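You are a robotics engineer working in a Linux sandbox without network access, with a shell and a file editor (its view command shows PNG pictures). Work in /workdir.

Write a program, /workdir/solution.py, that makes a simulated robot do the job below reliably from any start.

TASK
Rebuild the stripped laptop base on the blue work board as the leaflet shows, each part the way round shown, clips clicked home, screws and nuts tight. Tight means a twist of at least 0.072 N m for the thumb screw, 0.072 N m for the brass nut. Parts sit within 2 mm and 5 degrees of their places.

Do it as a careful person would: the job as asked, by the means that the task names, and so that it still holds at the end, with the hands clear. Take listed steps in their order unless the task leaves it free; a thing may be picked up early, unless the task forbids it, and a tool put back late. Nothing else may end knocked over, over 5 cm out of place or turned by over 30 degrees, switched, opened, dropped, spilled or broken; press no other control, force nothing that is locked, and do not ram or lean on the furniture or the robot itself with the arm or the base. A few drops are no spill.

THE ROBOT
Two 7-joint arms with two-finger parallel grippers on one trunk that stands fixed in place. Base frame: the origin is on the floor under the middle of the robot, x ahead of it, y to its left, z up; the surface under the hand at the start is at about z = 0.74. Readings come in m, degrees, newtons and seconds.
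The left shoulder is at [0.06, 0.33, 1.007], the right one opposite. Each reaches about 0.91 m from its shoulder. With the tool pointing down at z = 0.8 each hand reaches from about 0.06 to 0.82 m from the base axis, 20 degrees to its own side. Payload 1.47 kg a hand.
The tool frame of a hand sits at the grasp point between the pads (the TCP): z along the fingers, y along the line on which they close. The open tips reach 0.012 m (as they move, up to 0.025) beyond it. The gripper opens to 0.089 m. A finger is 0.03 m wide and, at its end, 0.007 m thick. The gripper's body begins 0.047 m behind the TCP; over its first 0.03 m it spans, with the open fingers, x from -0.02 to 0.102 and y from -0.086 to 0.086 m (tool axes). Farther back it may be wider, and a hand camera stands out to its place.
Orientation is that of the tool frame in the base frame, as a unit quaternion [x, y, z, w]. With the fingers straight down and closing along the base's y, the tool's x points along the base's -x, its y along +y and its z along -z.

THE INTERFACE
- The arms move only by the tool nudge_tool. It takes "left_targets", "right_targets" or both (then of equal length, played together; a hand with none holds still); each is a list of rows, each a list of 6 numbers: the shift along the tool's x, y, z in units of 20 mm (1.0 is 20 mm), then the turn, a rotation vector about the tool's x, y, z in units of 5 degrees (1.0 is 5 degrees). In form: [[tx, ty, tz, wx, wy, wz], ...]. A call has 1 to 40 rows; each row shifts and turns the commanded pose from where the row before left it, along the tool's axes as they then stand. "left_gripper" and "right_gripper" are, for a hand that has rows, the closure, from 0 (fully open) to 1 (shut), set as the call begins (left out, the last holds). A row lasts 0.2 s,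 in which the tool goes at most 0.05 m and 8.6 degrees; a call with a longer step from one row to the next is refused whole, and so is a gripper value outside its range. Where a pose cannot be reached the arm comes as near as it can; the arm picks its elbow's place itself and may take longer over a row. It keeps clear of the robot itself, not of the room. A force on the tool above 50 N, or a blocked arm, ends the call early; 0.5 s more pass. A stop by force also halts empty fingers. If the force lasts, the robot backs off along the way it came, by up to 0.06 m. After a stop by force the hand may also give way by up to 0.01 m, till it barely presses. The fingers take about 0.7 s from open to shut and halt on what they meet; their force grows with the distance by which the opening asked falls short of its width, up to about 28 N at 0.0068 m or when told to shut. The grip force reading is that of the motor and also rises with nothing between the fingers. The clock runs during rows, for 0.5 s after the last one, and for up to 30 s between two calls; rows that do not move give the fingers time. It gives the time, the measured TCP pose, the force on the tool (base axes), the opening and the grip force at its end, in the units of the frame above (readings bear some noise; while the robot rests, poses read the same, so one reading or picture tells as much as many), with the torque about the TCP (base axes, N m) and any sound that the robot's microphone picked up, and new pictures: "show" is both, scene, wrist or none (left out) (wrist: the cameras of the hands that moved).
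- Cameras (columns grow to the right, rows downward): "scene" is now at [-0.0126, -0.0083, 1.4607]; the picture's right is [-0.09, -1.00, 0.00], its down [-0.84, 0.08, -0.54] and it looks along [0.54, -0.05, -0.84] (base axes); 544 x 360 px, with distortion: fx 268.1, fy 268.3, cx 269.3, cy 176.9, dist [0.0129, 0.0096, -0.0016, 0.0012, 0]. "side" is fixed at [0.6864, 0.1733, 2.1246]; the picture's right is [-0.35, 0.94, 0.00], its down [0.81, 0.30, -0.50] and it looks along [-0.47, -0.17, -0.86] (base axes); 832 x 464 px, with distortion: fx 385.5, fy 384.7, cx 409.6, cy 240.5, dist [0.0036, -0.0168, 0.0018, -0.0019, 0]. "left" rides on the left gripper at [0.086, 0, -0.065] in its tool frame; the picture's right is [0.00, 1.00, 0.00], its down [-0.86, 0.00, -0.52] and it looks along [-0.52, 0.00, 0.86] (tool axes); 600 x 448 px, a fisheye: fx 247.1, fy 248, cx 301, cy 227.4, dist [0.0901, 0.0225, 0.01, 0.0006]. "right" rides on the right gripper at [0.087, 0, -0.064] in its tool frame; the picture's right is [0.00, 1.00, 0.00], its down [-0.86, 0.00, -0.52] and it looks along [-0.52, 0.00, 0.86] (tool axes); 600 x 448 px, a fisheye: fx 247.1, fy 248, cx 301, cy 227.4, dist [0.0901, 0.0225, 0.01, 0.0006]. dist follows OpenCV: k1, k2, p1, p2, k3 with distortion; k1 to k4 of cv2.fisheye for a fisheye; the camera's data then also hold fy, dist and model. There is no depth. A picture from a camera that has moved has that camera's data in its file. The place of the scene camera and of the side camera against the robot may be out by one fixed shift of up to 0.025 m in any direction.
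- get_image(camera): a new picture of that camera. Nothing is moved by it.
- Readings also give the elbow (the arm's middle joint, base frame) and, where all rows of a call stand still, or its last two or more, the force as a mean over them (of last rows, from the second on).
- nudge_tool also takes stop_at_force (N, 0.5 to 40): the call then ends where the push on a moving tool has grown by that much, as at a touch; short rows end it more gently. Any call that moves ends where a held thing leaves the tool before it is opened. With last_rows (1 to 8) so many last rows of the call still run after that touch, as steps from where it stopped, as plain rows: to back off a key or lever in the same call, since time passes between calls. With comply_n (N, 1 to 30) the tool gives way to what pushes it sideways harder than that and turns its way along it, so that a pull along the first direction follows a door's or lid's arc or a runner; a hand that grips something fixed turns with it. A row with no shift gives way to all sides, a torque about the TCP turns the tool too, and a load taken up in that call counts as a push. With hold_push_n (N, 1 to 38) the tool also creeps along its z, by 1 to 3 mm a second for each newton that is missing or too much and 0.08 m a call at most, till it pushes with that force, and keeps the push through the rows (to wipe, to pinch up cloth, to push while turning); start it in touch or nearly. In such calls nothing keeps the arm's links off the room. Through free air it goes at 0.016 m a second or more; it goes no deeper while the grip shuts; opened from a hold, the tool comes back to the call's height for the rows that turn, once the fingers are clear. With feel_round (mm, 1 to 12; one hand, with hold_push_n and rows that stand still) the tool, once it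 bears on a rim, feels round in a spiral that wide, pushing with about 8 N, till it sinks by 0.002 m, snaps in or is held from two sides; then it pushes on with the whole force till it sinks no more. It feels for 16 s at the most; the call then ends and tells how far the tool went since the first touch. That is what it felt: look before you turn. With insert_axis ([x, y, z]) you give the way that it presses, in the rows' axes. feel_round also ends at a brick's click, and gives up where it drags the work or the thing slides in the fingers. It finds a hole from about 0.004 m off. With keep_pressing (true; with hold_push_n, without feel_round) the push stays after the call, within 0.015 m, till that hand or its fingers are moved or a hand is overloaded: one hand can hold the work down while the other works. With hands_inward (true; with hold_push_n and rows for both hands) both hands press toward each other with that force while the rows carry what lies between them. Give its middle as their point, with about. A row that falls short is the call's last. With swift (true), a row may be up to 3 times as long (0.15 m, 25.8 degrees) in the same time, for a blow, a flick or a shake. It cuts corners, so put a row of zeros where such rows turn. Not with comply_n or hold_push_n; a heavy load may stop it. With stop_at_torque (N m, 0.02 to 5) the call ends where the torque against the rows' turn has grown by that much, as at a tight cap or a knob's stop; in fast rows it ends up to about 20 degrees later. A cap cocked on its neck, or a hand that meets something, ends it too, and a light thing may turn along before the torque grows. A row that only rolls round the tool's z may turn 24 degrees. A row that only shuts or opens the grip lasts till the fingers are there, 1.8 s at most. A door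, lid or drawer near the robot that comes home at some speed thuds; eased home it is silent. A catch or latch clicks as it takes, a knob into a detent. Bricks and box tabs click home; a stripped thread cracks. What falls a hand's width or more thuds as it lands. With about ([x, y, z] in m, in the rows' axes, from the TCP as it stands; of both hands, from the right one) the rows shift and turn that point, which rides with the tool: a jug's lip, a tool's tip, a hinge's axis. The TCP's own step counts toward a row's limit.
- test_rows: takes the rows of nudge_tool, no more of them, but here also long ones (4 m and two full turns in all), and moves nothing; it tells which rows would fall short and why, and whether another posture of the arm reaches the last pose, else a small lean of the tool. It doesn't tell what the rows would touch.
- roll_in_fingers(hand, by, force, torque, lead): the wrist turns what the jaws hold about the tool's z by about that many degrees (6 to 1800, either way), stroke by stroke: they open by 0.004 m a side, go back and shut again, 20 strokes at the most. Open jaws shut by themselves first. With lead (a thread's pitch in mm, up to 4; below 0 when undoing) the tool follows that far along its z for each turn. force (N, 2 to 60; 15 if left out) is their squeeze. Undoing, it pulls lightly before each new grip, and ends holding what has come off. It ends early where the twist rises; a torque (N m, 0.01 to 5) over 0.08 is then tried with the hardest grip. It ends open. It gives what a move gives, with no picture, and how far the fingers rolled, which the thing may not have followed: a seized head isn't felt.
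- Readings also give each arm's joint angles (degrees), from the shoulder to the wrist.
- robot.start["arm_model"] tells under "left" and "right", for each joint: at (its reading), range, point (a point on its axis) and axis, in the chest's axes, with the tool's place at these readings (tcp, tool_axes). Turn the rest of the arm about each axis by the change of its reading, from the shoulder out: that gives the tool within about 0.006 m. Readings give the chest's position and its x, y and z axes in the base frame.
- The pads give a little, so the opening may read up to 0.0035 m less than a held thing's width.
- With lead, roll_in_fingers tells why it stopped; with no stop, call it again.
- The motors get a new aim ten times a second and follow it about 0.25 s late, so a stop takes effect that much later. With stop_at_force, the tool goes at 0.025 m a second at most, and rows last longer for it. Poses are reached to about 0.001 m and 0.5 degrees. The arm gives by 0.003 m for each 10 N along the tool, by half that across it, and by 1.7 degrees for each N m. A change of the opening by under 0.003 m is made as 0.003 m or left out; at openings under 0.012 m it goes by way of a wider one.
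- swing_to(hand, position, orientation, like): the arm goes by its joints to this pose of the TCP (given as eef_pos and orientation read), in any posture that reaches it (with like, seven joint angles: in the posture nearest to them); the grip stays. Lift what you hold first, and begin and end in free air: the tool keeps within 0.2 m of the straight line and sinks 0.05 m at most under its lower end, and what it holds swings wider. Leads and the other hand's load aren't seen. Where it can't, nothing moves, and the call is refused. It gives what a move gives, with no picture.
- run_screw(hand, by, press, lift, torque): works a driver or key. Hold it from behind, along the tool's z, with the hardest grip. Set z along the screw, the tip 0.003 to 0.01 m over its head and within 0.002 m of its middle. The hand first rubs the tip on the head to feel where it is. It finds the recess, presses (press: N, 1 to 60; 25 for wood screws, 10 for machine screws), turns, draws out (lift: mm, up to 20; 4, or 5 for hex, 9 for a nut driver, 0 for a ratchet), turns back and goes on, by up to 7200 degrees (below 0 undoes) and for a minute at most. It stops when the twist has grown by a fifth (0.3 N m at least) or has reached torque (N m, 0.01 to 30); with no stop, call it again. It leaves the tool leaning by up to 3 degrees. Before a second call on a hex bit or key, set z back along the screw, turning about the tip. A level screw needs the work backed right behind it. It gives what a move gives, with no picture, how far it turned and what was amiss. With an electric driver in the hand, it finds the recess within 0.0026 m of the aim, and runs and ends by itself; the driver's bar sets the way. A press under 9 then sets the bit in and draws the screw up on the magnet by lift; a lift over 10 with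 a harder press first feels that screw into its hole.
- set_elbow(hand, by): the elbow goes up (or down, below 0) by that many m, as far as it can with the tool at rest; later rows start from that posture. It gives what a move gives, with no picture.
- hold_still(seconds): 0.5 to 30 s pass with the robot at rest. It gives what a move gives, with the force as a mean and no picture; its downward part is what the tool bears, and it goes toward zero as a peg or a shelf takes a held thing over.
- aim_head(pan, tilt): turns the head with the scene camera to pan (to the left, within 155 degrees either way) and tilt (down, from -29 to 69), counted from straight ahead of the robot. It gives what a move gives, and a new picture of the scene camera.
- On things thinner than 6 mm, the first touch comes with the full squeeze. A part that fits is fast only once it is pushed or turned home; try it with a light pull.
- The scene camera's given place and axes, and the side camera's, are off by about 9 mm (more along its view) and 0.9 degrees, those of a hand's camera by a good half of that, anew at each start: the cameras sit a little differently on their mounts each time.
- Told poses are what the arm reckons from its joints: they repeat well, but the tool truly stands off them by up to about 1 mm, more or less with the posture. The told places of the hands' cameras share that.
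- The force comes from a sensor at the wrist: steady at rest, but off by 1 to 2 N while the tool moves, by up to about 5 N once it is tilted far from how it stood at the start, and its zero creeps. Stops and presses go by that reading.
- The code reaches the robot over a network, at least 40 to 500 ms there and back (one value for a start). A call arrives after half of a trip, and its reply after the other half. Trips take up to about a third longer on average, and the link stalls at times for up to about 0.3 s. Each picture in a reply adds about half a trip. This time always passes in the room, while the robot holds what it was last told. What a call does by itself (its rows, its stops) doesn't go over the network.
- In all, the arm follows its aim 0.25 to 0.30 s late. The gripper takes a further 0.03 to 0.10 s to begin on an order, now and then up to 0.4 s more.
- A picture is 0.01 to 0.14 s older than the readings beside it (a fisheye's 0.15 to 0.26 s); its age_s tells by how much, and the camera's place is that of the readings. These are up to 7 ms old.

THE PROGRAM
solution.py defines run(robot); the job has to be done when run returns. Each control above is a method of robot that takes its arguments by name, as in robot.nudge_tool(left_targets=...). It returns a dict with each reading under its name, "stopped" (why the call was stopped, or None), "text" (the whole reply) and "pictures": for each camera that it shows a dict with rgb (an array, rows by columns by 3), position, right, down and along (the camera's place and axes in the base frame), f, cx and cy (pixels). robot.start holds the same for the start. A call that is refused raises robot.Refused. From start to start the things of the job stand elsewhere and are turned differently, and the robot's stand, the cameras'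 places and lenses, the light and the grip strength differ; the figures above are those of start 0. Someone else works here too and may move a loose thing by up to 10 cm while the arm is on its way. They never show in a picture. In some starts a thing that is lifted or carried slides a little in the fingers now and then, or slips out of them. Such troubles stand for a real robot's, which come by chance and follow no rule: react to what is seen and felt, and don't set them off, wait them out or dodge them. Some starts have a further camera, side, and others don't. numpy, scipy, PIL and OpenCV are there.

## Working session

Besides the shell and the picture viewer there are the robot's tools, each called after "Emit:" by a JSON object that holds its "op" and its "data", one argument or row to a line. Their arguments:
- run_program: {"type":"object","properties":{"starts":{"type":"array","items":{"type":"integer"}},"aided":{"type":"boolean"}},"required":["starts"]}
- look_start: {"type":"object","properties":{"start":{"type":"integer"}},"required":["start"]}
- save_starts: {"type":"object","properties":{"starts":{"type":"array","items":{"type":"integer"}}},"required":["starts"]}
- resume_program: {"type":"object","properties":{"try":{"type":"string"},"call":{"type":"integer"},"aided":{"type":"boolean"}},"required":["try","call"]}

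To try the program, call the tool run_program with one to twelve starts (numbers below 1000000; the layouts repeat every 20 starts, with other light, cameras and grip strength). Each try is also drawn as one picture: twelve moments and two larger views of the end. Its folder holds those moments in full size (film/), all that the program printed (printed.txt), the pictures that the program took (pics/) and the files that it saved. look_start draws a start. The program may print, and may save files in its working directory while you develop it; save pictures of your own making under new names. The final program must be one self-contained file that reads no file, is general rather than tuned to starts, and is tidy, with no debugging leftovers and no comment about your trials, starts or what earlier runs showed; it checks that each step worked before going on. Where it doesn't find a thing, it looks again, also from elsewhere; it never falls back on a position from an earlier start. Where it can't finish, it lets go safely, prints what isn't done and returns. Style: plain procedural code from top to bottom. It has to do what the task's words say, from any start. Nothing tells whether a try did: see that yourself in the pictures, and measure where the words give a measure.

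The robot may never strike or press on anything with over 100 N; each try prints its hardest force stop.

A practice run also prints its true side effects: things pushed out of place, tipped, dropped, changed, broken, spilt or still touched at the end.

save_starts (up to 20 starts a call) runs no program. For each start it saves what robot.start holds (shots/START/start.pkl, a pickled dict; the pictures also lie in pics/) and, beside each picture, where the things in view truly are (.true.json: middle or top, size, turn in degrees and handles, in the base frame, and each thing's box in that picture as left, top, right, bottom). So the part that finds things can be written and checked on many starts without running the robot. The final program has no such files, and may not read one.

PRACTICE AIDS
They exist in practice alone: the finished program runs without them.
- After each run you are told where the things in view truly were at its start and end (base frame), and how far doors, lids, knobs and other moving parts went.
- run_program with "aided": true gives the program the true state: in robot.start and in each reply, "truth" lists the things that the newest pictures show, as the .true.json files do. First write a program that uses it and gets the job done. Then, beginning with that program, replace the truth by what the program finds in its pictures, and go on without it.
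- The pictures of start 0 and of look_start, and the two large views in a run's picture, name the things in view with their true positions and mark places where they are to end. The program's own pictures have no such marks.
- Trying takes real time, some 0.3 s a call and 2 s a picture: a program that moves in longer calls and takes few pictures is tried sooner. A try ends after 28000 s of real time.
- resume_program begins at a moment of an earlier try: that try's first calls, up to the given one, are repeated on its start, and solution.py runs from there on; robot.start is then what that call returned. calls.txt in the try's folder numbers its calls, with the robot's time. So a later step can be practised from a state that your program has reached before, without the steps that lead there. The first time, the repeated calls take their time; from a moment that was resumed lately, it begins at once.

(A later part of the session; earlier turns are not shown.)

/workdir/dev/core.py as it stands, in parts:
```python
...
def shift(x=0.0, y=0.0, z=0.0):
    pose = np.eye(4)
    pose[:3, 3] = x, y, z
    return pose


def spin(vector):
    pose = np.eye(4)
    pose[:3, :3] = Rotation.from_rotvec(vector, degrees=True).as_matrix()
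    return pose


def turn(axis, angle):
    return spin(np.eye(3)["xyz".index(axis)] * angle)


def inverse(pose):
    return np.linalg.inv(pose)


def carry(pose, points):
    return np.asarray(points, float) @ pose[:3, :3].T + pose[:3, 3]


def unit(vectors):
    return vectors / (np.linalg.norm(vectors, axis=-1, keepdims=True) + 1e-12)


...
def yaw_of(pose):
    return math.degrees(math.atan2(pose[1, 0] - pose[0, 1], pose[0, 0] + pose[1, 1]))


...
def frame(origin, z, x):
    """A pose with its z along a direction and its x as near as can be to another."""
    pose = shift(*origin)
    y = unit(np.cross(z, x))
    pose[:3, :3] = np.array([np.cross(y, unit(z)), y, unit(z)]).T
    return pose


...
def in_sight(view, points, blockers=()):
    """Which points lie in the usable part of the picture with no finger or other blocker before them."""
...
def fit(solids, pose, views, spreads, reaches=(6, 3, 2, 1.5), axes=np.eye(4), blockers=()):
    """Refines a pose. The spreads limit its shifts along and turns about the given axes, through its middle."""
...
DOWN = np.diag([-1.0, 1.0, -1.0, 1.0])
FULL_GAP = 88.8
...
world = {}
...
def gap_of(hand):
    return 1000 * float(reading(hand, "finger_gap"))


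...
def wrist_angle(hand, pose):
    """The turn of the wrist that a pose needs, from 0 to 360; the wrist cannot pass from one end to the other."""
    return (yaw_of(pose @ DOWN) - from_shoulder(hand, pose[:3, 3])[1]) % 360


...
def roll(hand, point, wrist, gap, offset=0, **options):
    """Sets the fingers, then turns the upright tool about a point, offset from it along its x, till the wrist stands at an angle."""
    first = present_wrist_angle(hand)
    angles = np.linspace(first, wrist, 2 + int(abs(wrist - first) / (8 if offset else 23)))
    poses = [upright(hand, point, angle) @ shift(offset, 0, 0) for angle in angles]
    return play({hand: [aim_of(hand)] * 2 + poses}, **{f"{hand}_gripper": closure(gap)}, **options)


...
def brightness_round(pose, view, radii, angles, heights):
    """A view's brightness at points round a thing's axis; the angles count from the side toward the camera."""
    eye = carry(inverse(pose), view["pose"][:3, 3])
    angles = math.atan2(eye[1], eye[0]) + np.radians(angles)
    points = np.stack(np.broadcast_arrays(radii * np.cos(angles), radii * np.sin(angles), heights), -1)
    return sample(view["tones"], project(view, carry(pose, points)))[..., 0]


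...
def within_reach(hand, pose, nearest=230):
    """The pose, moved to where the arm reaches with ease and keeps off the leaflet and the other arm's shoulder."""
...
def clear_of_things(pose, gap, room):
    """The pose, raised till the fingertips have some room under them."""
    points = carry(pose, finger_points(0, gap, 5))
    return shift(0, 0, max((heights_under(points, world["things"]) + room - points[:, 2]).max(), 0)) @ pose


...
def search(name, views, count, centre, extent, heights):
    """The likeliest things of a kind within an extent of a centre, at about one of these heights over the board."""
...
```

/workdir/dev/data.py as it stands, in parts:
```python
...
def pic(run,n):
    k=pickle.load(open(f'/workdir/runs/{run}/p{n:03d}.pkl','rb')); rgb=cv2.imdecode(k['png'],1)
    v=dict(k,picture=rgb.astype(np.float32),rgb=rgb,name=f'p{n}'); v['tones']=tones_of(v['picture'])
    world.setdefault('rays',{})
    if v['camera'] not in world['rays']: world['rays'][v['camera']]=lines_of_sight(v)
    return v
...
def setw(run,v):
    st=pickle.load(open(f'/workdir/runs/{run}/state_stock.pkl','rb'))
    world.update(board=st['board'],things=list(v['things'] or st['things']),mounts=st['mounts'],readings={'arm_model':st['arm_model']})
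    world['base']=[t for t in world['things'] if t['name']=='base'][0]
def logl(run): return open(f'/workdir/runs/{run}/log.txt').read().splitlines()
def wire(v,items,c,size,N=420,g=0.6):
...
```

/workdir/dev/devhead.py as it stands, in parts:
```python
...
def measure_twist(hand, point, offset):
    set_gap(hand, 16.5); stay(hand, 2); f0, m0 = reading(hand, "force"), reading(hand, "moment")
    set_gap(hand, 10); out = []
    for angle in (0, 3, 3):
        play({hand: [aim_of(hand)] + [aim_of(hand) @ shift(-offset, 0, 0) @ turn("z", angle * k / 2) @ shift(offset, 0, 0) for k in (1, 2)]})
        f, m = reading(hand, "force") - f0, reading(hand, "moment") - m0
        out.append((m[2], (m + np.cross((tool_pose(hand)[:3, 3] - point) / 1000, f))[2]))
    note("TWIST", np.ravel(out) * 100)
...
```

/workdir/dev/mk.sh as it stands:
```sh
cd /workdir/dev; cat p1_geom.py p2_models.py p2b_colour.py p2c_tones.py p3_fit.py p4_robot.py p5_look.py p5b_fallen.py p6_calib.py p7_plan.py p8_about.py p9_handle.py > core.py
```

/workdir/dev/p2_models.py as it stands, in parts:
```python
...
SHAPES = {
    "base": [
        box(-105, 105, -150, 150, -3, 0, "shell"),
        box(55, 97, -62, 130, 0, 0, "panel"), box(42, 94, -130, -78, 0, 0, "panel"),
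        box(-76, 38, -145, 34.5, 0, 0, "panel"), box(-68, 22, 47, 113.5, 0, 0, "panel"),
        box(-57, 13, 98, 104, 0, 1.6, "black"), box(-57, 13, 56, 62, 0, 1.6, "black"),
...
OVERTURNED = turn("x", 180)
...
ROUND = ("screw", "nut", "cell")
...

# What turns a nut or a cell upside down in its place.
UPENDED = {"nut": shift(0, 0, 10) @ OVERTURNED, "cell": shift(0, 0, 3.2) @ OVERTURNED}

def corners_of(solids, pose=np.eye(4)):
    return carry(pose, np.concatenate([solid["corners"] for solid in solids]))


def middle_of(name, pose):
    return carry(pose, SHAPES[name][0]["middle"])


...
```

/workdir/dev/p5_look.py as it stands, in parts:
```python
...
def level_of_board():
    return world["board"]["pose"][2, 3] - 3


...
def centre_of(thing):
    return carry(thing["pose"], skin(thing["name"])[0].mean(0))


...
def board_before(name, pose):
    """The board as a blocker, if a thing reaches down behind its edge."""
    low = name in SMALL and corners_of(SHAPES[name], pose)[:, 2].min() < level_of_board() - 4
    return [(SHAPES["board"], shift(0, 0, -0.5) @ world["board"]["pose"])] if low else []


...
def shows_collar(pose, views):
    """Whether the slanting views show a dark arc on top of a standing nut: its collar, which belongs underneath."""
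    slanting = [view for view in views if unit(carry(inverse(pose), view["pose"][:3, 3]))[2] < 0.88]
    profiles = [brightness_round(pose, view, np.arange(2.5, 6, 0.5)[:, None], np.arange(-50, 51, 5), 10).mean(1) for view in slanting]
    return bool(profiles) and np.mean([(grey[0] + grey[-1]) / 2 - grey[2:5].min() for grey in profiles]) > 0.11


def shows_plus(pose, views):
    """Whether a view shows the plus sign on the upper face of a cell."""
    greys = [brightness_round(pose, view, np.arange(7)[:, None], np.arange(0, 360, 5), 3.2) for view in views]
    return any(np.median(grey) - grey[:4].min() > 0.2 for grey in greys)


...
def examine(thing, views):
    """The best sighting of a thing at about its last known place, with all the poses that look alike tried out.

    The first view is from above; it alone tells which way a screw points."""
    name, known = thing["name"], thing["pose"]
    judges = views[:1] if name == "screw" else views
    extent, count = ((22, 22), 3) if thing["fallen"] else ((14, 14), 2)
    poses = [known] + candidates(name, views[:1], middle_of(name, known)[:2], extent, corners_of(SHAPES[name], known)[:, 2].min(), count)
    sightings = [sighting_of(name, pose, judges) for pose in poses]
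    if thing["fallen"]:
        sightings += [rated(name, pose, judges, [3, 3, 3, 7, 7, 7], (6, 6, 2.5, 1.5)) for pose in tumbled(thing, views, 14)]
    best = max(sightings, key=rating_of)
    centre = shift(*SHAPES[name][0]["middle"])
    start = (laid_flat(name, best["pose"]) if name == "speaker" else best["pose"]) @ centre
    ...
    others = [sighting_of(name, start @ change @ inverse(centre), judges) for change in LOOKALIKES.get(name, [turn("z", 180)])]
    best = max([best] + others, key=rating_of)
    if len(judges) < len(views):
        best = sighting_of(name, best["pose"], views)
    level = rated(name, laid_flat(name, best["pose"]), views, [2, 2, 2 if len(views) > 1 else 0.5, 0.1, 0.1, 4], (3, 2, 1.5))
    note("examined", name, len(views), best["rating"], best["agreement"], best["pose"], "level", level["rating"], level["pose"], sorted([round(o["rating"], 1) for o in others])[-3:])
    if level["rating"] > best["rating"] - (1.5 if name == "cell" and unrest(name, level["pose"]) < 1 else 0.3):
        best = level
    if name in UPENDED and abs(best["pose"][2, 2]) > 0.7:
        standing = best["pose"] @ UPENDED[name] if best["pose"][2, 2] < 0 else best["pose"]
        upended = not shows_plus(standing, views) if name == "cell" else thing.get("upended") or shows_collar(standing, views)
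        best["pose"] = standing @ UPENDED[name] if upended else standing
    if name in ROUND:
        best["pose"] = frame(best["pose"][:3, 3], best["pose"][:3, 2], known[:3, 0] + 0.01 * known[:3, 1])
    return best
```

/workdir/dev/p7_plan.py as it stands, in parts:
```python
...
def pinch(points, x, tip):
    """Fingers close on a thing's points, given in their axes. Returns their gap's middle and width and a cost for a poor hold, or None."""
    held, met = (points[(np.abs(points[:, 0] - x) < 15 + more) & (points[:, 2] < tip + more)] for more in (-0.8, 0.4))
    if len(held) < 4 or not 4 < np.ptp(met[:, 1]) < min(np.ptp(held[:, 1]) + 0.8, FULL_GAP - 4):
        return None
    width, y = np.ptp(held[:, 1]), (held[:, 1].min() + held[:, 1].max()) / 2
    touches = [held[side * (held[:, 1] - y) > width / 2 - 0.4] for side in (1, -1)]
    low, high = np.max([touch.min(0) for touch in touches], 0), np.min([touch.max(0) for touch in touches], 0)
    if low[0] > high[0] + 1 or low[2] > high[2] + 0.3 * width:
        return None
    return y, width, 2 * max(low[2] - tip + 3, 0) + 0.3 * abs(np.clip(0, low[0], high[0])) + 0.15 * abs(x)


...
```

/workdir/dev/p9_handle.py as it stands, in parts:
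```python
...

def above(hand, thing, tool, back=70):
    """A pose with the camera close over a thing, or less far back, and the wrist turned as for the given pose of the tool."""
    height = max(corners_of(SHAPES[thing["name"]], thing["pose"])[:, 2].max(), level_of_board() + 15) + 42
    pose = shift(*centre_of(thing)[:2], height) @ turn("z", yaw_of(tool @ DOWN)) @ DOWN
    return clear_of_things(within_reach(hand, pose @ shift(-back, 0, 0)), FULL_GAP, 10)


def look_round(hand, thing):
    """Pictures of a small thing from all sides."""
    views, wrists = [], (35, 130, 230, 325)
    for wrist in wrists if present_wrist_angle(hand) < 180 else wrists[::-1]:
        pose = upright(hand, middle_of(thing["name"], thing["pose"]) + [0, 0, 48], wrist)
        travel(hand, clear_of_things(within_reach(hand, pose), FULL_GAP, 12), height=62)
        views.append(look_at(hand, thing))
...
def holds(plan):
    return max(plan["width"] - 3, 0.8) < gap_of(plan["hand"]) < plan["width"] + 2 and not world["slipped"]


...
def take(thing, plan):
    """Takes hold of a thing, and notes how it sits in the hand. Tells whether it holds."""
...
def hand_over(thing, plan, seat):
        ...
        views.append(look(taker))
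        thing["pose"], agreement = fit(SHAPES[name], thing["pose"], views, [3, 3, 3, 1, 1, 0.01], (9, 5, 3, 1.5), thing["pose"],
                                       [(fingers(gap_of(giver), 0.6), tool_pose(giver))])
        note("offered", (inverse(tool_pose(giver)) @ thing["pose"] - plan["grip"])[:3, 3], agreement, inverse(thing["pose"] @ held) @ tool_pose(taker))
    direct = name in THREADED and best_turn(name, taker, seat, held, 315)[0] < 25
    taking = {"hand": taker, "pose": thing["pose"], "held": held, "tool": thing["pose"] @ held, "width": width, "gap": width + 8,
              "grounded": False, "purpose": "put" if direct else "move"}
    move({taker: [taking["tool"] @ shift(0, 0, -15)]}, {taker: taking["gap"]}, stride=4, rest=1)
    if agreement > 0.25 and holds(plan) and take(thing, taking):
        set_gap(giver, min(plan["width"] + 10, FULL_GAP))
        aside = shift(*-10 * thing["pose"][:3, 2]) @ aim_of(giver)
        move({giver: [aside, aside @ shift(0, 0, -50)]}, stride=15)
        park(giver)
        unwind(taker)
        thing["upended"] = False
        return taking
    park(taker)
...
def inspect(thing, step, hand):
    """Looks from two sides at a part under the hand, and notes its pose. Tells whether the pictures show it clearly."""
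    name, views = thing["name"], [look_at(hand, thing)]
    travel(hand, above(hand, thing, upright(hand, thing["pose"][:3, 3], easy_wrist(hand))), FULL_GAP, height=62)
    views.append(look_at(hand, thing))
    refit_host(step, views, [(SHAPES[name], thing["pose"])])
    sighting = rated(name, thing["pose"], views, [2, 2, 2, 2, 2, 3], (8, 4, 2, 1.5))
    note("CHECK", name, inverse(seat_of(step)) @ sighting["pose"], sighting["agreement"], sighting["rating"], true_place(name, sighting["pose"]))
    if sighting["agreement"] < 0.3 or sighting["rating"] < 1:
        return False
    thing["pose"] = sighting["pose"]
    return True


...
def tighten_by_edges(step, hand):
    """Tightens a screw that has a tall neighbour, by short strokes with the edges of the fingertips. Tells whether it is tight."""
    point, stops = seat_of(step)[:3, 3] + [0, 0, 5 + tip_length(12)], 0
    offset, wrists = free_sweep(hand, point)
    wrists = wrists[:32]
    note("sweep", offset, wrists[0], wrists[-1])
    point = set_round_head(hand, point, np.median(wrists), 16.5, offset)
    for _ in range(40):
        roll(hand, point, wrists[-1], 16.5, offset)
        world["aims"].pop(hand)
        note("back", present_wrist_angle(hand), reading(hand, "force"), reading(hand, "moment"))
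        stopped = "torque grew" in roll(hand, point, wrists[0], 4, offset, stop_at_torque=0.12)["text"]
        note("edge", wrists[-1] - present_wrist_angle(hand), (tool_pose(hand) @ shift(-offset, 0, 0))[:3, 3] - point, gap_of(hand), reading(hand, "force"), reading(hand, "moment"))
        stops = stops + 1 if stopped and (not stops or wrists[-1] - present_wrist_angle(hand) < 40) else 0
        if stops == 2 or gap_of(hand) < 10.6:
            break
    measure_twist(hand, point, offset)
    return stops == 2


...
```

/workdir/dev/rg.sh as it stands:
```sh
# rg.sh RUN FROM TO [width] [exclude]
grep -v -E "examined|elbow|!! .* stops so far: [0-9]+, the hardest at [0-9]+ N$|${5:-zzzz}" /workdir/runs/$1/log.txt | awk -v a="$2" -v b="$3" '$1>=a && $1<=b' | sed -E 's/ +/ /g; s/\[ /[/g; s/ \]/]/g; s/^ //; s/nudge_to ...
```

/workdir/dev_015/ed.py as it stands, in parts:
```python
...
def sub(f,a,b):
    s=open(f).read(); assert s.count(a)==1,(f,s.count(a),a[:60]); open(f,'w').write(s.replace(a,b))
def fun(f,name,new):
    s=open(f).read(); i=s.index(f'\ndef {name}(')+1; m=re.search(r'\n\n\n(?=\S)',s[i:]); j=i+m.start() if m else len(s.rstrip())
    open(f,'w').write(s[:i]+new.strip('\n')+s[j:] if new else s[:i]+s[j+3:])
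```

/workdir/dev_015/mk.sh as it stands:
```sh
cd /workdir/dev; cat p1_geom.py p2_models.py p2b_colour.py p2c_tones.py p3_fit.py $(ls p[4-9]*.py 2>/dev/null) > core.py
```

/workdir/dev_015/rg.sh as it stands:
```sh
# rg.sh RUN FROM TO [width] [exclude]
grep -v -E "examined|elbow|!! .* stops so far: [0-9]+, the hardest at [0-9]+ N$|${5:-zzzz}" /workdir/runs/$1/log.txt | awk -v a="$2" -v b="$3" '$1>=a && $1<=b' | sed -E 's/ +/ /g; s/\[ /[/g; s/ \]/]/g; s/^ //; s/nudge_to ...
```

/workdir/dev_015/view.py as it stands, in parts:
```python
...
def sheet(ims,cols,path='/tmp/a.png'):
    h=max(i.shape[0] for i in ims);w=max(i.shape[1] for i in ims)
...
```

```bash
cd /workdir/dev && sh rg.sh 016_start120 25 80 175; sh rg.sh 016_start120 127 164 175
```

```text
28 p010 53.5 plan left move [[-30.08 0.08 5.7] r[69.4 69.2 69.2]] 16.80 32.36 False False
30 p011 57.4 plan left move [[-30.07 0.38 5.7] r[69.6 68.8 68.8]] 16.80 32.23 False False
32 p011 62.1 down 0.38 [-0.26 -0.13 -0.38] 17.20 [0. 0.1 0.1]
33 p011 63.3 shut [[0.32 0.21 0.58] r[0. -0. -0.1]] 0.00 [0.1 -0.2 0.] 20.9
39 p013 72.6 plan left hand over [[-21.44 -0.48 -10.4] r[-1. 90. 1.]] 18.37 6.78 False False
41 p014 83.5 plan left hand over [[-21.44 -0.27 -10.4] r[-0.6 90. 0.6]] 21.37 4.03 False False
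43 p014 88.3 down -0.23 [-0.38 -0.29 0.23] 21.20 [0.3 -0.2 0.2]
44 p014 89.5 shut [[0.38 0.29 -0.13] r[0.1 -0. 0.1]] 12.00 [-0.1 0. 0.] 18.8
45 p015 89.5 in hand [-0.03 -0.07 -0.14] [-0.01 -1.56 0.22]
50 p016 102.4 offered [4.04 -0.36 0.58] 0.81 [[-44.58 1.7 -33.27] r[0. 0.1 -0.2]]
52 p017 104.4 offered [1.09 -0.69 -0.22] 0.71 [[-0.59 -0.5 -20.05] r[0. 0.5 -0.3]]
54 p017 107.7 down 0.15 [0.2 -1.15 -0.15] 20.40 [1.5 1.2 0.5]
55 p017 108.8 shut [[0.18 0.35 0.49] r[0. 0. 0.2]] 12.00 [2. 1.7 0.6] 18.9
56 p018 108.8 in hand [-1.03 0.02 -0.21] [0.01 0.48 -0.]
66 p020 126.9 slip 0.58 0.58 [-0.1 0.08 0.] [0.03 0.02 -0.01]
66 p020 126.9 host mainboard [0.32 -0.34 -0.38] [0.01 -0.01 0.03] 0.50
67 p020 130.9 touch [[-0.53 0.86 -0.11] r[-0. 0.2 -0.3]] [0. 0. 0.4] [-0.01 0. 0.01] 12.00
68 p020 135.3 turned [[0.65 0.74 0.3] r[0.1 0. -119.7]] [1.2 1. 4.3] [-0.03 -0.1 0.02]
69 p020 137.1 pulled [[0.29 -0.1 -2.5] r[0.1 0.3 -120.]] [-0.1 0.2 0.]
75 p022 143.1 host mainboard [-0.99 -0.52 0.13] [-0.01 0.05 0.15] 0.59
75 p022 143.1 CHECK screw [[0.73 0.05 -0.92] r[0.3 -0. -30.]] 0.72 3.94 TRUE [-64. 22. 16.] yaw -104 tilt 180
77 p022 148.5 set None -1.57 [-0.2 0.3 0.2] [63.2 16.5 -26.2 131.6 13.1 34. 110.4]
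79 p022 156.5 !! the held thing left the tool; 
79 p022 156.5 stroke 49.32 [2.4 -0.29 3.83] 10.40 [0.4 0.5 1.5] [-0.05 0. -0.01]
131 p024 308 plan right put [[0. -0. 31.43] r[127 -127 0.]] 21.30 0.02 False False
133 p025 313.6 plan right put [[0. 0. 31.43] r[-127 127 0.]] 21.30 0.02 False False
135 p025 318.7 down 0.34 [-0.23 -0.43 -0.34] 21.60 [-0.4 0.1 -0.3]
136 p025 320.1 shut [[0.44 0.43 0.24] r[0.2 0. -0.1]] 4.80 [-0.3 -0.1 -0.1] 0.1
143 p027 333.7 plan left put [[-0. -0. 31.43] r[127 -127 -0.]] 21.30 0.02 False False
145 p028 339.3 plan left put [[0. 0. 31.43] r[-127 127 0.]] 21.30 0.03 False False
147 p028 344.4 down -0.08 [0.16 -0.08 0.08] 21.20 [-0.4 0. 0.8]
148 p028 345.5 shut [[0.02 0.21 -0.18] r[0.1 -0.1 0.1]] 4.40 [-0.6 -0.2 0.6] 0.1
155 p030 358.8 plan right put [[0. 0. 31.43] r[-127 127 -0.]] 21.30 0.04 False False
157 p031 364 plan right put [[0. 0. 31.43] r[-127 127 -0.]] 21.30 0.04 False False
161 p033 369.2 host mainboard [0.21 -0.03 0.19] [0.04 0.03 -0.21] 0.61
161 p033 369.2 CHECK screw [[-0.71 -0.2 -1.04] r[0.3 0.2 -26.3]] 0.54 1.67 TRUE [-65. 22. 16.] yaw 112 tilt 180
163 p033 374.8 set None -1.45 [-0.4 0. -0.4] [78.2 19.9 -41.2 130.8 22.4 36.2 85.2]
```

```bash
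cd /workdir/dev && grep -E "examined" ../runs/016_start120/log.txt | sed -E 's/ +/ /g; s/\[ /[/g; s/np.float64//g' | cut -c1-175 | sed -n 3,14p; cat > t.py <<'EOF'
from data import *
run='016_start120'; ims=[]
def tr(v,name): return [t for t in (v['truth']['things'] if isinstance(v['truth'],dict) else v['truth'] or []) if name in t['name']]
for n in (9,10,11,12,13,14,16,17,21,22,23,24):
    v=pic(run,n); T=tr(v,'screw'); ths=[t for t in v['things'] if t['name']=='screw']
    t=min(ths,key=lambda t:math.dist(t['pose'][:3,3],v['tool'][:3,3]))
    c=middle_of('screw',t['pose']); print(n,[(x['centre'],x['yaw'],x['tilt']) for x in T if math.dist(np.array(x['centre'])*1000,c)<30],t['pose'][:3,2])
    ims.append(wire(v,[],c,44,250))
V.sheet(ims,6)
EOF
python t.py
```

```text
 28 p010 53.5 examined screw 1 5.95 0.74 [[283.93 272.02 745.47] r[-108. 32.5 107.7]] level 5.92 [[284.19 272.36 745.52] r[-107.4 33.3 107.2]] [(3.6), (5.2), (5.8)]
 30 p011 57.4 examined screw 2 6.20 0.80 [[283.84 271.8 746.44] r[-109.6 34.4 107.4]] level 6.11 [[283.98 272.17 745.84] r[-108. 33.9 108.6]] [(3.6), (5.3), (5.9)]
 39 p013 72.6 examined screw 2 3.98 0.61 [[276.68 278.3 745.81] r[23.4 84.4 -25.1]] level 4.08 [[276.64 278.33 746.26] r[24.2 87.6 -24.4]] [(2.6), (2.9), (4.1)]
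 41 p014 83.5 examined screw 3 3.69 0.51 [[276.4 278.44 745.35] r[24.3 83.6 -26. ]] level 3.40 [[276.15 278.52 745.59] r[25.1 87.4 -25.2]] [(2.4), (2.7), (3.8)]
 131 p024 308.0 examined screw 2 2.97 0.47 [[424.72 -57.7 764.69] r[6.6 5.7 -27.6]] level 3.70 [[425.06 -58.45 764.81] r[-0. 0. -27.8]] [(1.6), (1.7), (1.9)]
 133 p025 313.6 examined screw 3 3.10 0.47 [[424.7 -58.58 764.47] r[-4.9 2.5 -31.1]] level 3.43 [[424.88 -58.35 764.64] r[-0. 0. -31.3]] [(1.6), (1.7), (1.9)]
 143 p027 333.7 examined screw 2 3.51 0.50 [[424.94 -58.31 764.85] r[-1.5 4.3 -15.3]] level 3.44 [[425.16 -58.2 764.86] r[-0. -0. -15.3]] [(1.8), (2.0), (2.2)]
 145 p028 339.3 examined screw 3 1.50 0.52 [[425.02 -57.96 764.41] r[6.1 4.7 -28.4]] level 3.32 [[425.3 -58.28 764.96] r[0. -0. -28.8]] [(2.0), (2.1), (2.1)]
 155 p030 358.8 examined screw 2 1.06 0.39 [[426.47 -60.44 759.7 ] r[-4.7 -8.7 -27. ]] level 3.21 [[425.05 -58.92 757.43] r[0. 0. -27.]] [(1.6), (1.7), (2.1)]
 157 p031 364.0 examined screw 3 1.99 0.52 [[425.79 -60.09 758.76] r[-4.1 -4.3 -26.1]] level 3.32 [[425.01 -58.91 757.48] r[0. 0. -25.9]] [(1.3), (1.3), (1.9)]
 221 p035 542.5 examined screw 2 2.41 0.43 [[426.95 -60. 759.06] r[-3.7 -4.8 -25.9]] level 3.27 [[426.12 -58.83 757.46] r[0. 0. -25.7]] [(1.4), (1.4), (1.8)]
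 223 p036 547.1 examined screw 3 1.79 0.45 [[426.96 -59.85 758.8 ] r[-2.7 -5.6 -24.5]] level 3.31 [[425.97 -58.92 757.62] r[0. 0. -24.4]] [(1.1), (1.1), (1.2)]
9 [([0.281, 0.273, 0.746], -34.0, 90)] [-0.83  0.55  0.03]
10 [([0.281, 0.273, 0.746], -34.0, 90)] [-0.83  0.55  0.03]
11 [([0.281, 0.273, 0.746], -34.0, 90)] [-0.82  0.57 -0.  ]
12 [([0.283, 0.273, 0.746], 54.0, 90)] [-0.83  0.56 -0.  ]
13 [([0.283, 0.273, 0.746], 54.0, 90)] [-0.83  0.56 -0.  ]
14 [([0.283, 0.273, 0.746], 54.0, 90)] [ 0.86 -0.51  0.  ]
16 [([0.459, 0.128, 0.817], 64.0, 125)] [-0.   -0.82  0.58]
17 [([0.459, 0.128, 0.816], 64.0, 125)] [-0.   -0.81  0.58]
21 [([0.426, -0.058, 0.767], -104.0, 180)] [-0.  0.  1.]
22 [([0.426, -0.058, 0.767], -104.0, 180)] [-0.  0.  1.]
23 [([0.425, -0.058, 0.767], 112.0, 180)] [-0. -0.  1.]
24 [([0.425, -0.058, 0.767], 112.0, 180)] [-0. -0.  1.]
```

View /tmp/a.png

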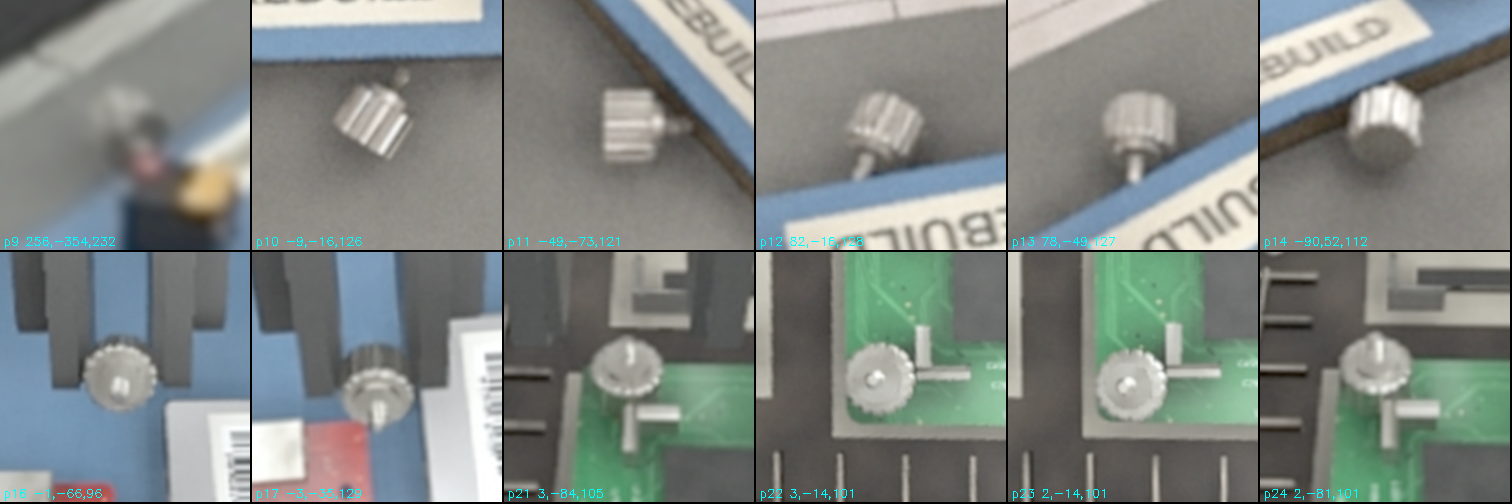

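```bash
cd /workdir/dev && cat > t.py <<'EOF'
from data import *
core.note=lambda *a:None
def tr(v,name): return [t for t in (v['truth']['things'] if isinstance(v['truth'],dict) else v['truth'] or []) if name in t['name']]
def rough(pose,view):
    g=brightness_round(pose,view,np.arange(0,4.6,0.5)[:,None],np.arange(0,360,10),9.6)
    r=np.arange(0,4.6,0.5)[:,None]; a=np.radians(np.arange(0,360,10)); x,y=(r*np.cos(a)).ravel(),(r*np.sin(a)).ravel()
    A=np.c_[x*0+1,x,y]; res=g.ravel()-A@np.linalg.lstsq(A,g.ravel(),rcond=None)[0]
    return res.std(), np.ptp(np.percentile(g,[3,97]))
for run in sorted(x.split('/')[-1] for x in glob.glob('/workdir/runs/01[3-6]_*')):
    L=logl(run); name=None; out=[]
    for l in L:
        w=l.split()
        if len(w)>5 and w[3]=='STEP': name=w[5]
        if name=='screw' and len(w)>4 and w[3] in ('offered','CHECK'):
            n=int(w[1][1:])
            try: v=pic(run,n); setw(run,v) if glob.glob(f'/workdir/runs/{run}/state_stock.pkl') else world.update(things=v['things'])
            except Exception as e: continue
            t=min([t for t in v['things'] if t['name']=='screw'],key=lambda t:math.dist(t['pose'][:3,3],v['tool'][:3,3]))
            p,ag=fit(SHAPES['screw'],t['pose'],[v],[3,3,1,1,1,0.01],(9,5,3,1.5),t['pose'])
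            T=[x['tilt'] for x in tr(v,'screw') if math.dist(np.array(x['centre'])*1000,p[:3,3])<20]
            a,b=rough(p,v); out.append(f"{w[3][0]}{n} T{T[0] if T else '?'} {a:.3f}/{b:.2f}")
    if out: print(run,' | '.join(out))
EOF
python t.py
```

```text
013_start101 o33 T55 0.028/0.09 | o34 T55 0.034/0.12 | C39 T0 0.021/0.14 | C41 T0 0.163/0.88 | C47 T0 0.027/0.14 | C49 T0 0.024/0.19
013_start102 o33 T55 0.027/0.11 | o34 T55 0.022/0.12 | C39 T0 0.017/0.09 | C41 T0 0.004/0.02 | C47 T0 0.025/0.13 | C49 T0 0.022/0.13 | o53 T55 0.019/0.15 | o54 T55 0.016/0.09
014_start120 o48 T56 0.028/0.11 | o49 T56 0.036/0.12 | o169 T125 0.148/0.58 | o170 T125 0.158/0.71
014_start122 o107 T55 0.019/0.10 | o108 T55 0.020/0.10 | o123 T55 0.018/0.12 | o124 T55 0.020/0.10
014_start133 o48 T92 0.021/0.10 | o49 T92 0.024/0.08 | o59 T80 0.105/0.38 | o60 T80 0.192/0.82 | o64 T55 0.024/0.11 | o65 T55 0.024/0.12
014_start136 o36 T55 0.022/0.14 | o37 T55 0.022/0.11 | C48 T0 0.021/0.11 | o59 T55 0.024/0.14 | o60 T55 0.024/0.13
015_start120 o23 T55 0.021/0.09 | o24 T55 0.020/0.08
015_start122 o18 T55 0.021/0.12 | o19 T55 0.024/0.13
015_start132 o32 T55 0.026/0.13 | o33 T55 0.034/0.11
015_start134 o18 T55 0.021/0.09 | o19 T55 0.026/0.09 | o26 T55 0.020/0.11 | o27 T55 0.022/0.10 | o37 T55 0.020/0.09 | o38 T55 0.025/0.10 | o97 T90 0.022/0.12 | o98 T90 0.023/0.13
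016_start120 o16 T125 0.197/0.71 | o17 T125 0.157/0.71 | C22 T180 0.149/0.58 | C33 T180 0.104/0.47 | C38 T180 0.115/0.51
016_start123 o17 T55 0.022/0.08 | o18 T55 0.025/0.12
016_start129 o32 T55 0.036/0.13 | o33 T55 0.038/0.14
016_start134 o13 T55 0.021/0.08 | o14 T55 0.029/0.14 | o30 T83 0.112/0.54 | o31 T83 0.022/0.10 | o36 T55 0.022/0.13 | o37 T55 0.024/0.10
```

```bash
cd /workdir/dev && cat > t.py <<'EOF'
from data import *
core.note=lambda *a:None
UP=shift(0,0,11.4)@turn('x',180)
def rough(pose,view,R):
    g=brightness_round(pose,view,np.linspace(0,R,9)[:,None],np.arange(0,360,10),9.6)
    return np.ptp(np.percentile(g,[3,97]))
top=[];thr=[]
for run in sorted(x.split('/')[-1] for x in glob.glob('/workdir/runs/01[3-6]_*')):
    for l in logl(run):
        m=re.search(r'p(\d+) .*examined screw (\d) (\S+) (\S+) \[\[(.*?)\] r\[(.*?)\]\] level (\S+)',l)
        if not m or float(m[3])<3: continue
        p=shift(*map(float,m[5].split()))@spin([float(x) for x in m[6].split()])
        if abs(p[2,2])>0.5: continue
        n=int(m[1])
        try: v=pic(run,n)
        except Exception: continue
        c=unit(carry(inverse(p),v['pose'][:3,3])-[0,0,5.7])[2]
        if abs(c)>0.3: (top if c>0 else thr).append((round(abs(c),2),round(float(rough(p if c>0 else p@UP,v,3.8)),2),run[1:3]+run[-3:],n))
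print('top',[(float(a),b) if b<0.25 else (float(a),b,r,n) for a,b,r,n in sorted(top)])
print('thread',[(float(a),b) if b>0.35 else (float(a),b,r,n) for a,b,r,n in sorted(thr)])
EOF
python t.py
```

```text
top [(0.38, 0.25, '16134', 18), (0.4, 0.69, '15134', 21), (0.49, 1.04, '14120', 158), (0.5, 0.29, '15134', 23), (0.53, 1.18, '15120', 15), (0.56, 0.25, '15132', 66), (0.62, 1.01, '16120', 13), (0.63, 0.15), (0.65, 0.25, '15132', 41), (0.66, 0.2), (0.67, 0.12), (0.67, 0.17), (0.68, 0.89, '14120', 166), (0.7, 0.14), (0.73, 0.42, '14120', 32)]
thread [(0.46, 0.66), (0.52, 0.62), (0.52, 0.74), (0.55, 0.88), (0.55, 1.07), (0.57, 0.87), (0.6, 0.14, '14120', 155), (0.6, 0.84), (0.61, 0.95), (0.61, 0.99), (0.62, 0.77), (0.62, 0.86), (0.62, 0.89), (0.63, 0.15, '16120', 14), (0.63, 0.79), (0.63, 0.92), (0.63, 0.95), (0.64, 0.21, '14120', 167), (0.64, 0.79), (0.64, 0.89), (0.64, 0.91), (0.64, 0.96), (0.64, 0.98), (0.64, 1.02), (0.64, 1.09), (0.64, 1.12), (0.64, 1.13), (0.65, 1.05), (0.66, 0.61), (0.66, 0.72), (0.66, 0.83), (0.66, 0.86), (0.67, 0.69), (0.67, 0.9), (0.67, 0.93), (0.68, 0.72), (0.68, 0.72), (0.68, 0.85), (0.68, 0.89), (0.68, 0.92), (0.68, 1.08), (0.69, 0.75), (0.7, 0.73), (0.7, 1.33), (0.71, 0.88), (0.72, 0.8), (0.72, 0.8)]
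```

```bash
cd /workdir/dev && grep -h -E "edge|TWIST|sweep|stroke| set |turned|pulled|touch" ../runs/016_start123/log.txt | grep -v '!!' | sed -E 's/ +/ /g; s/\[ /[/g' | cut -c1-110 | head -50; grep -h "torque grew" ../runs/016_start123/log.txt | cut -c1-200 | head -5
```

```text
 19 p006 41.4 touch [[0.28 0.39 0.53] r[0.3 0.3 -0.2]] [0. -0.4 0. ] [0.23 -0.01 0.03] 58.80
 73 p021 151.5 touch [[0.53 0.41 2.6 ] r[0.1 -0.1 0.1]] [0.2 -0.8 0.7] [0.09 0. 0. ] 12.00
 74 p021 156.5 turned [[-0.26 0.37 -0. ] r[-0.2 -0.4 -120.2]] [0. -0.2 4.2] [0.05 0.01 0.03]
 75 p021 158.3 pulled [[-0.07 -0.04 0.2 ] r[-0.1 -0.1 -120.1]] [-0.8 -1. -3.8]
 80 p021 167.4 set stopped in row 11 (left hand): the force on the tool changed by as much as was asked; the c
 82 p021 174.8 stroke 49.71 [-0.23 -0. 0. ] 12.40 [-0.2 -0.6 0. ] [0.11 0.01 -0.01]
 84 p021 182.7 stroke 50.05 [0.57 -0.2 -0.3 ] 12.00 [-0.1 0.3 0. ] [0.13 0.01 -0.02]
 86 p021 190.5 stroke 49.92 [0.37 -0.1 -0.6 ] 12.40 [0.1 -0.9 -0.1] [0.13 -0.02 0. ]
 88 p021 193.1 sweep -9 49 139
 90 p021 199.4 set stopped in row 10 (left hand): the force on the tool changed by as much as was asked; the c
 92 p021 206.4 edge 90.31 [-0.02 -1.01 -0.15] 12.40 [-0.9 0.2 -0.9] [0.11 -0.04 -0.01]
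 94 p021 214.1 edge 90.69 [-0.34 -0.56 1.03] 12.40 [-2. -1.9 2.9] [0.12 0.03 -0.01]
 96 p021 222.5 edge 90.83 [0.45 -0.64 -0.83] 12.40 [0.3 0.8 -3.4] [0.14 -0.05 -0.02]
 98 p021 230.1 edge 90.90 [0.05 -0.93 0.65] 12.40 [-2.5 -2.8 2.6] [0.08 0.08 0.02]
 100 p021 237.5 edge 90.50 [0.38 -0.2 -0.3 ] 12.00 [-0.5 -3.3 -0.2] [0.14 -0.07 0. ]
 102 p021 246.0 edge 90.73 [0.76 -0.56 -0.12] 12.00 [-0.3 -0.6 -1.3] [0.06 -0.07 0. ]
 104 p021 253.6 edge 90.91 [-0.05 -0.73 0.72] 12.00 [-2.8 -0.7 0.3] [0.07 0.01 -0.02]
 106 p021 261.8 edge 90.96 [0.05 -0.13 -0.98] 12.00 [-2.4 -1.9 -2.9] [0.09 0. 0. ]
 108 p021 269.6 edge 90.48 [-0.12 -0.2 0.35] 12.00 [-1.1 0.3 -0.3] [0.16 -0.02 -0.03]
 110 p021 277.4 edge 90.81 [-0.45 -0.44 -0.16] 12.00 [-3.9 -2. 0.4] [0.06 -0.01 0.01]
 112 p021 285.1 edge 90.73 [-0.04 -0.26 -0.41] 12.00 [-0.6 -0.2 -0.2] [0.1 -0.05 -0.02]
 114 p021 293.1 edge 90.36 [-0.52 -0.11 -0.31] 12.00 [-0.4 -2.8 -0.5] [0.05 -0.03 0.03]
 116 p021 299.3 edge 14.46 [-0.63 -0.09 0.43] 12.40 [0.6 -1.5 0.3] [0.14 -0.07 -0.01]
 118 p021 306.1 edge 90.93 [-0.45 -0.33 -0.18] 12.40 [-1.5 0.7 -0.1] [0.13 0. 0.02]
 120 p021 314.6 edge 90.48 [-0.02 -0.3 0.34] 12.40 [-0.7 1.2 0. ] [0.21 -0.04 0.01]
 122 p021 321.8 edge 64.95 [0.53 0.94 -0.39] 12.40 [-0.2 -0.5 0.2] [0.09 -0.01 -0.04]
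 124 p021 326.8 edge 3.33 [-0.26 -0.26 -0.28] 12.40 [-0.7 -0.4 0.4] [0.12 -0.02 -0.03]
 130 p021 334.6 TWIST [1. 0.75 5. 4.73 5. 4.14]
 116 p021  299.3    !! nudge_tool stopped in row 5 (left hand): the torque grew by the amount asked; the commanded pose is now the measured one
 122 p021  321.8    !! nudge_tool stopped in row 12 (left hand): the torque grew by the amount asked; the commanded pose is now the measured one
 124 p021  326.8    !! nudge_tool stopped in row 4 (left hand): the torque grew by the amount asked; the commanded pose is now the measured one
```

```bash
cd /workdir/dev && cat > /tmp/e.py <<'EOF'
import sys; sys.path.insert(0,'/workdir/dev')
from ed import *
sub('p2_models.py','''# What turns a nut or a cell upside down in its place.
UPENDED = {"nut"''','''# What turns a round part upside down in its place.
UPENDED = {"screw": shift(0, 0, 11.4) @ OVERTURNED, "nut"''')
fun('p5_look.py','shows_plus','''
def lacks_plus(pose, views):
    """Whether no view shows the plus sign on the upper face of a cell."""
    greys = [brightness_round(pose, view, np.arange(7)[:, None], np.arange(0, 360, 5), 3.2) for view in views]
    return all(np.median(grey) - grey[:4].min() < 0.2 for grey in greys)


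def shows_other_end(pose, views):
    """Whether the views that look at an end of a screw's head show it plain where the thread should be, or the reverse."""
    votes = 0
    for view in views:
        facing = unit(carry(inverse(pose), view["pose"][:3, 3]) - [0, 0, 5.7])[2]
        end = 5.7 + math.copysign(3.9, facing)
        if abs(facing) > 0.4 and in_sight(view, carry(pose, [(0, 0, end)]), board_before("screw", pose))[0]:
            grey = brightness_round(pose, view, np.linspace(0, 3.8, 9)[:, None], np.arange(0, 360, 10), end)
            votes += facing * np.clip(np.ptp(np.percentile(grey, [3, 97])) - 0.36, -0.2, 0.2)
    return votes > 0


def reversed_in(name, pose, views):
    """Whether the views show a screw or a cell the other way round than this pose has it."""
    return shows_other_end(pose, views) if name == "screw" else name == "cell" and lacks_plus(pose, views)
''')
sub('p5_look.py','''    if name in UPENDED and abs(best["pose"][2, 2]) > 0.7:
        standing = best["pose"] @ UPENDED[name] if best["pose"][2, 2] < 0 else best["pose"]
        upended = not shows_plus(standing, views) if name == "cell" else thing.get("upended") or shows_collar(standing, views)
        best["pose"] = standing @ UPENDED[name] if upended else standing
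    if name in ROUND:
        best["pose"] = frame(best["pose"][:3, 3], best["pose"][:3, 2], known[:3, 0] + 0.01 * known[:3, 1])
''','''    if name in ROUND:
        pose = best["pose"] @ UPENDED[name] if best["pose"][2, 2] < -0.3 else best["pose"]
        if reversed_in(name, pose, views) or name == "nut" and pose[2, 2] > 0.7 and (thing.get("upended") or shows_collar(pose, views)):
            pose = pose @ UPENDED[name]
        best["pose"] = frame(pose[:3, 3], pose[:3, 2], known[:3, 0] + 0.01 * known[:3, 1])
''')
sub('p5_look.py','best["pose"][2, 2] < -0.3 else','best["pose"][2, 2] < -0.7 else')
sub('p5_look.py','''    The first view is from above; it alone tells which way a screw points."""''','''    The view that is most nearly from above shows best which way a screw points."""''')
sub('p5_look.py','judges = views[:1] if name == "screw" else views','judges = [max(views, key=lambda view: unit(view["pose"][:3, 3] - known[:3, 3])[2])] if name == "screw" else views')
fun('p9_handle.py','above','''
def above(hand, thing, tool, back=70):
    """A pose with the camera close over a thing, or less far back, and the wrist turned as nearly as can be like the given tool's."""
    height = max(corners_of(SHAPES[thing["name"]], thing["pose"])[:, 2].max(), level_of_board() + 15) + 42
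    over = shift(*centre_of(thing)[:2], height) @ turn("z", yaw_of(tool @ DOWN)) @ DOWN
    poses = {angle: over @ turn("z", angle) @ shift(-back, 0, 0) for angle in range(-120, 121, 30)}

    def cost(angle):
        pose = poses[angle]
        return math.dist(pose[:3, 3], within_reach(hand, pose)[:3, 3]) + abs(angle) / 3 + 5 * max(abs(wrist_angle(hand, pose) - 180) - 168, 0)

    return clear_of_things(within_reach(hand, poses[min(poses, key=cost)]), FULL_GAP, 10)
''')
sub('p9_handle.py','''    if agreement > 0.25 and holds(plan) and take(thing, taking):''','''    if agreement > 0.25 and holds(plan) and not (name == "screw" and shows_other_end(thing["pose"], views)) and take(thing, taking):''')
sub('p9_handle.py','''    if sighting["agreement"] < 0.3 or sighting["rating"] < 1:''','''    if sighting["agreement"] < 0.3 or sighting["rating"] < 1 or reversed_in(name, sighting["pose"], views):''')
sub('p7_plan.py','return y, width, 2 * max(low[2] - tip + 3, 0)','return y, width, 4 * max(low[2] - tip + 3, 0)')
sub('p9_handle.py','''    for _ in range(40):
        roll(hand, point, wrists[-1], 16.5, offset)''','''    for torque in [0.12] * 22 + [0.09] * 12:
        roll(hand, point, wrists[-1], 16.5, offset)''')
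sub('p9_handle.py','offset, stop_at_torque=0.12)["text"]','offset, stop_at_torque=torque)["text"]')
sub('p9_handle.py','''        if stops == 2 or gap_of(hand) < 10.6:
            break
    measure_twist(hand, point, offset)
    return stops == 2''','''        if stops == 3 or gap_of(hand) < 10.6:
            break
    return stops == 3''')
EOF
python /tmp/e.py && sh mk.sh; for s in 122 124 128 132 133 134 135; do echo "== $s"; grep -h -E "change|DROPPED" ../runs/016_start$s/log.txt | grep -v '!!' | sed -E 's/ +/ /g; s/\[ /[/g' | awk '{ if ($4=="DROPPED") printf "\n%s %s: ",$2,$5; else printf "%s ", $NF }'; echo; done
```

```text
== 122

p053 fan: 0.51 
p079 drive: 0.53 
p092 switch: 0.68 
p105 port: 0.70 
p118 jack: 0.83 
== 124

p015 jack: 0.93 
p039 port: 0.66 
p056 switch: 0.64 
p076 drive: 0.59 
p093 speaker: 0.70 0.49 0.27 
== 128

p024 processor: 0.06 0.03 0.01 
p035 processor: 0.68 
p052 heat: 0.30 
p057 heat: 0.29 
p070 memory: 0.25 
p078 memory: 0.28 
p095 cell: 0.72 
p100 cell: 0.75 
== 132

p053 cell: 0.56 0.19 
== 133

p012 memory: 0.37 
p025 memory: 0.23 
p054 cell: 0.73 
p079 radio: 0.44 
== 134

p015 screw: 0.66 0.68 
p044 processor: 0.47 
p061 heat: 0.31 
p074 nut: 0.83 
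== 135
0.05 0.05 0.04 
p075 processor: 0.57 0.31 
```

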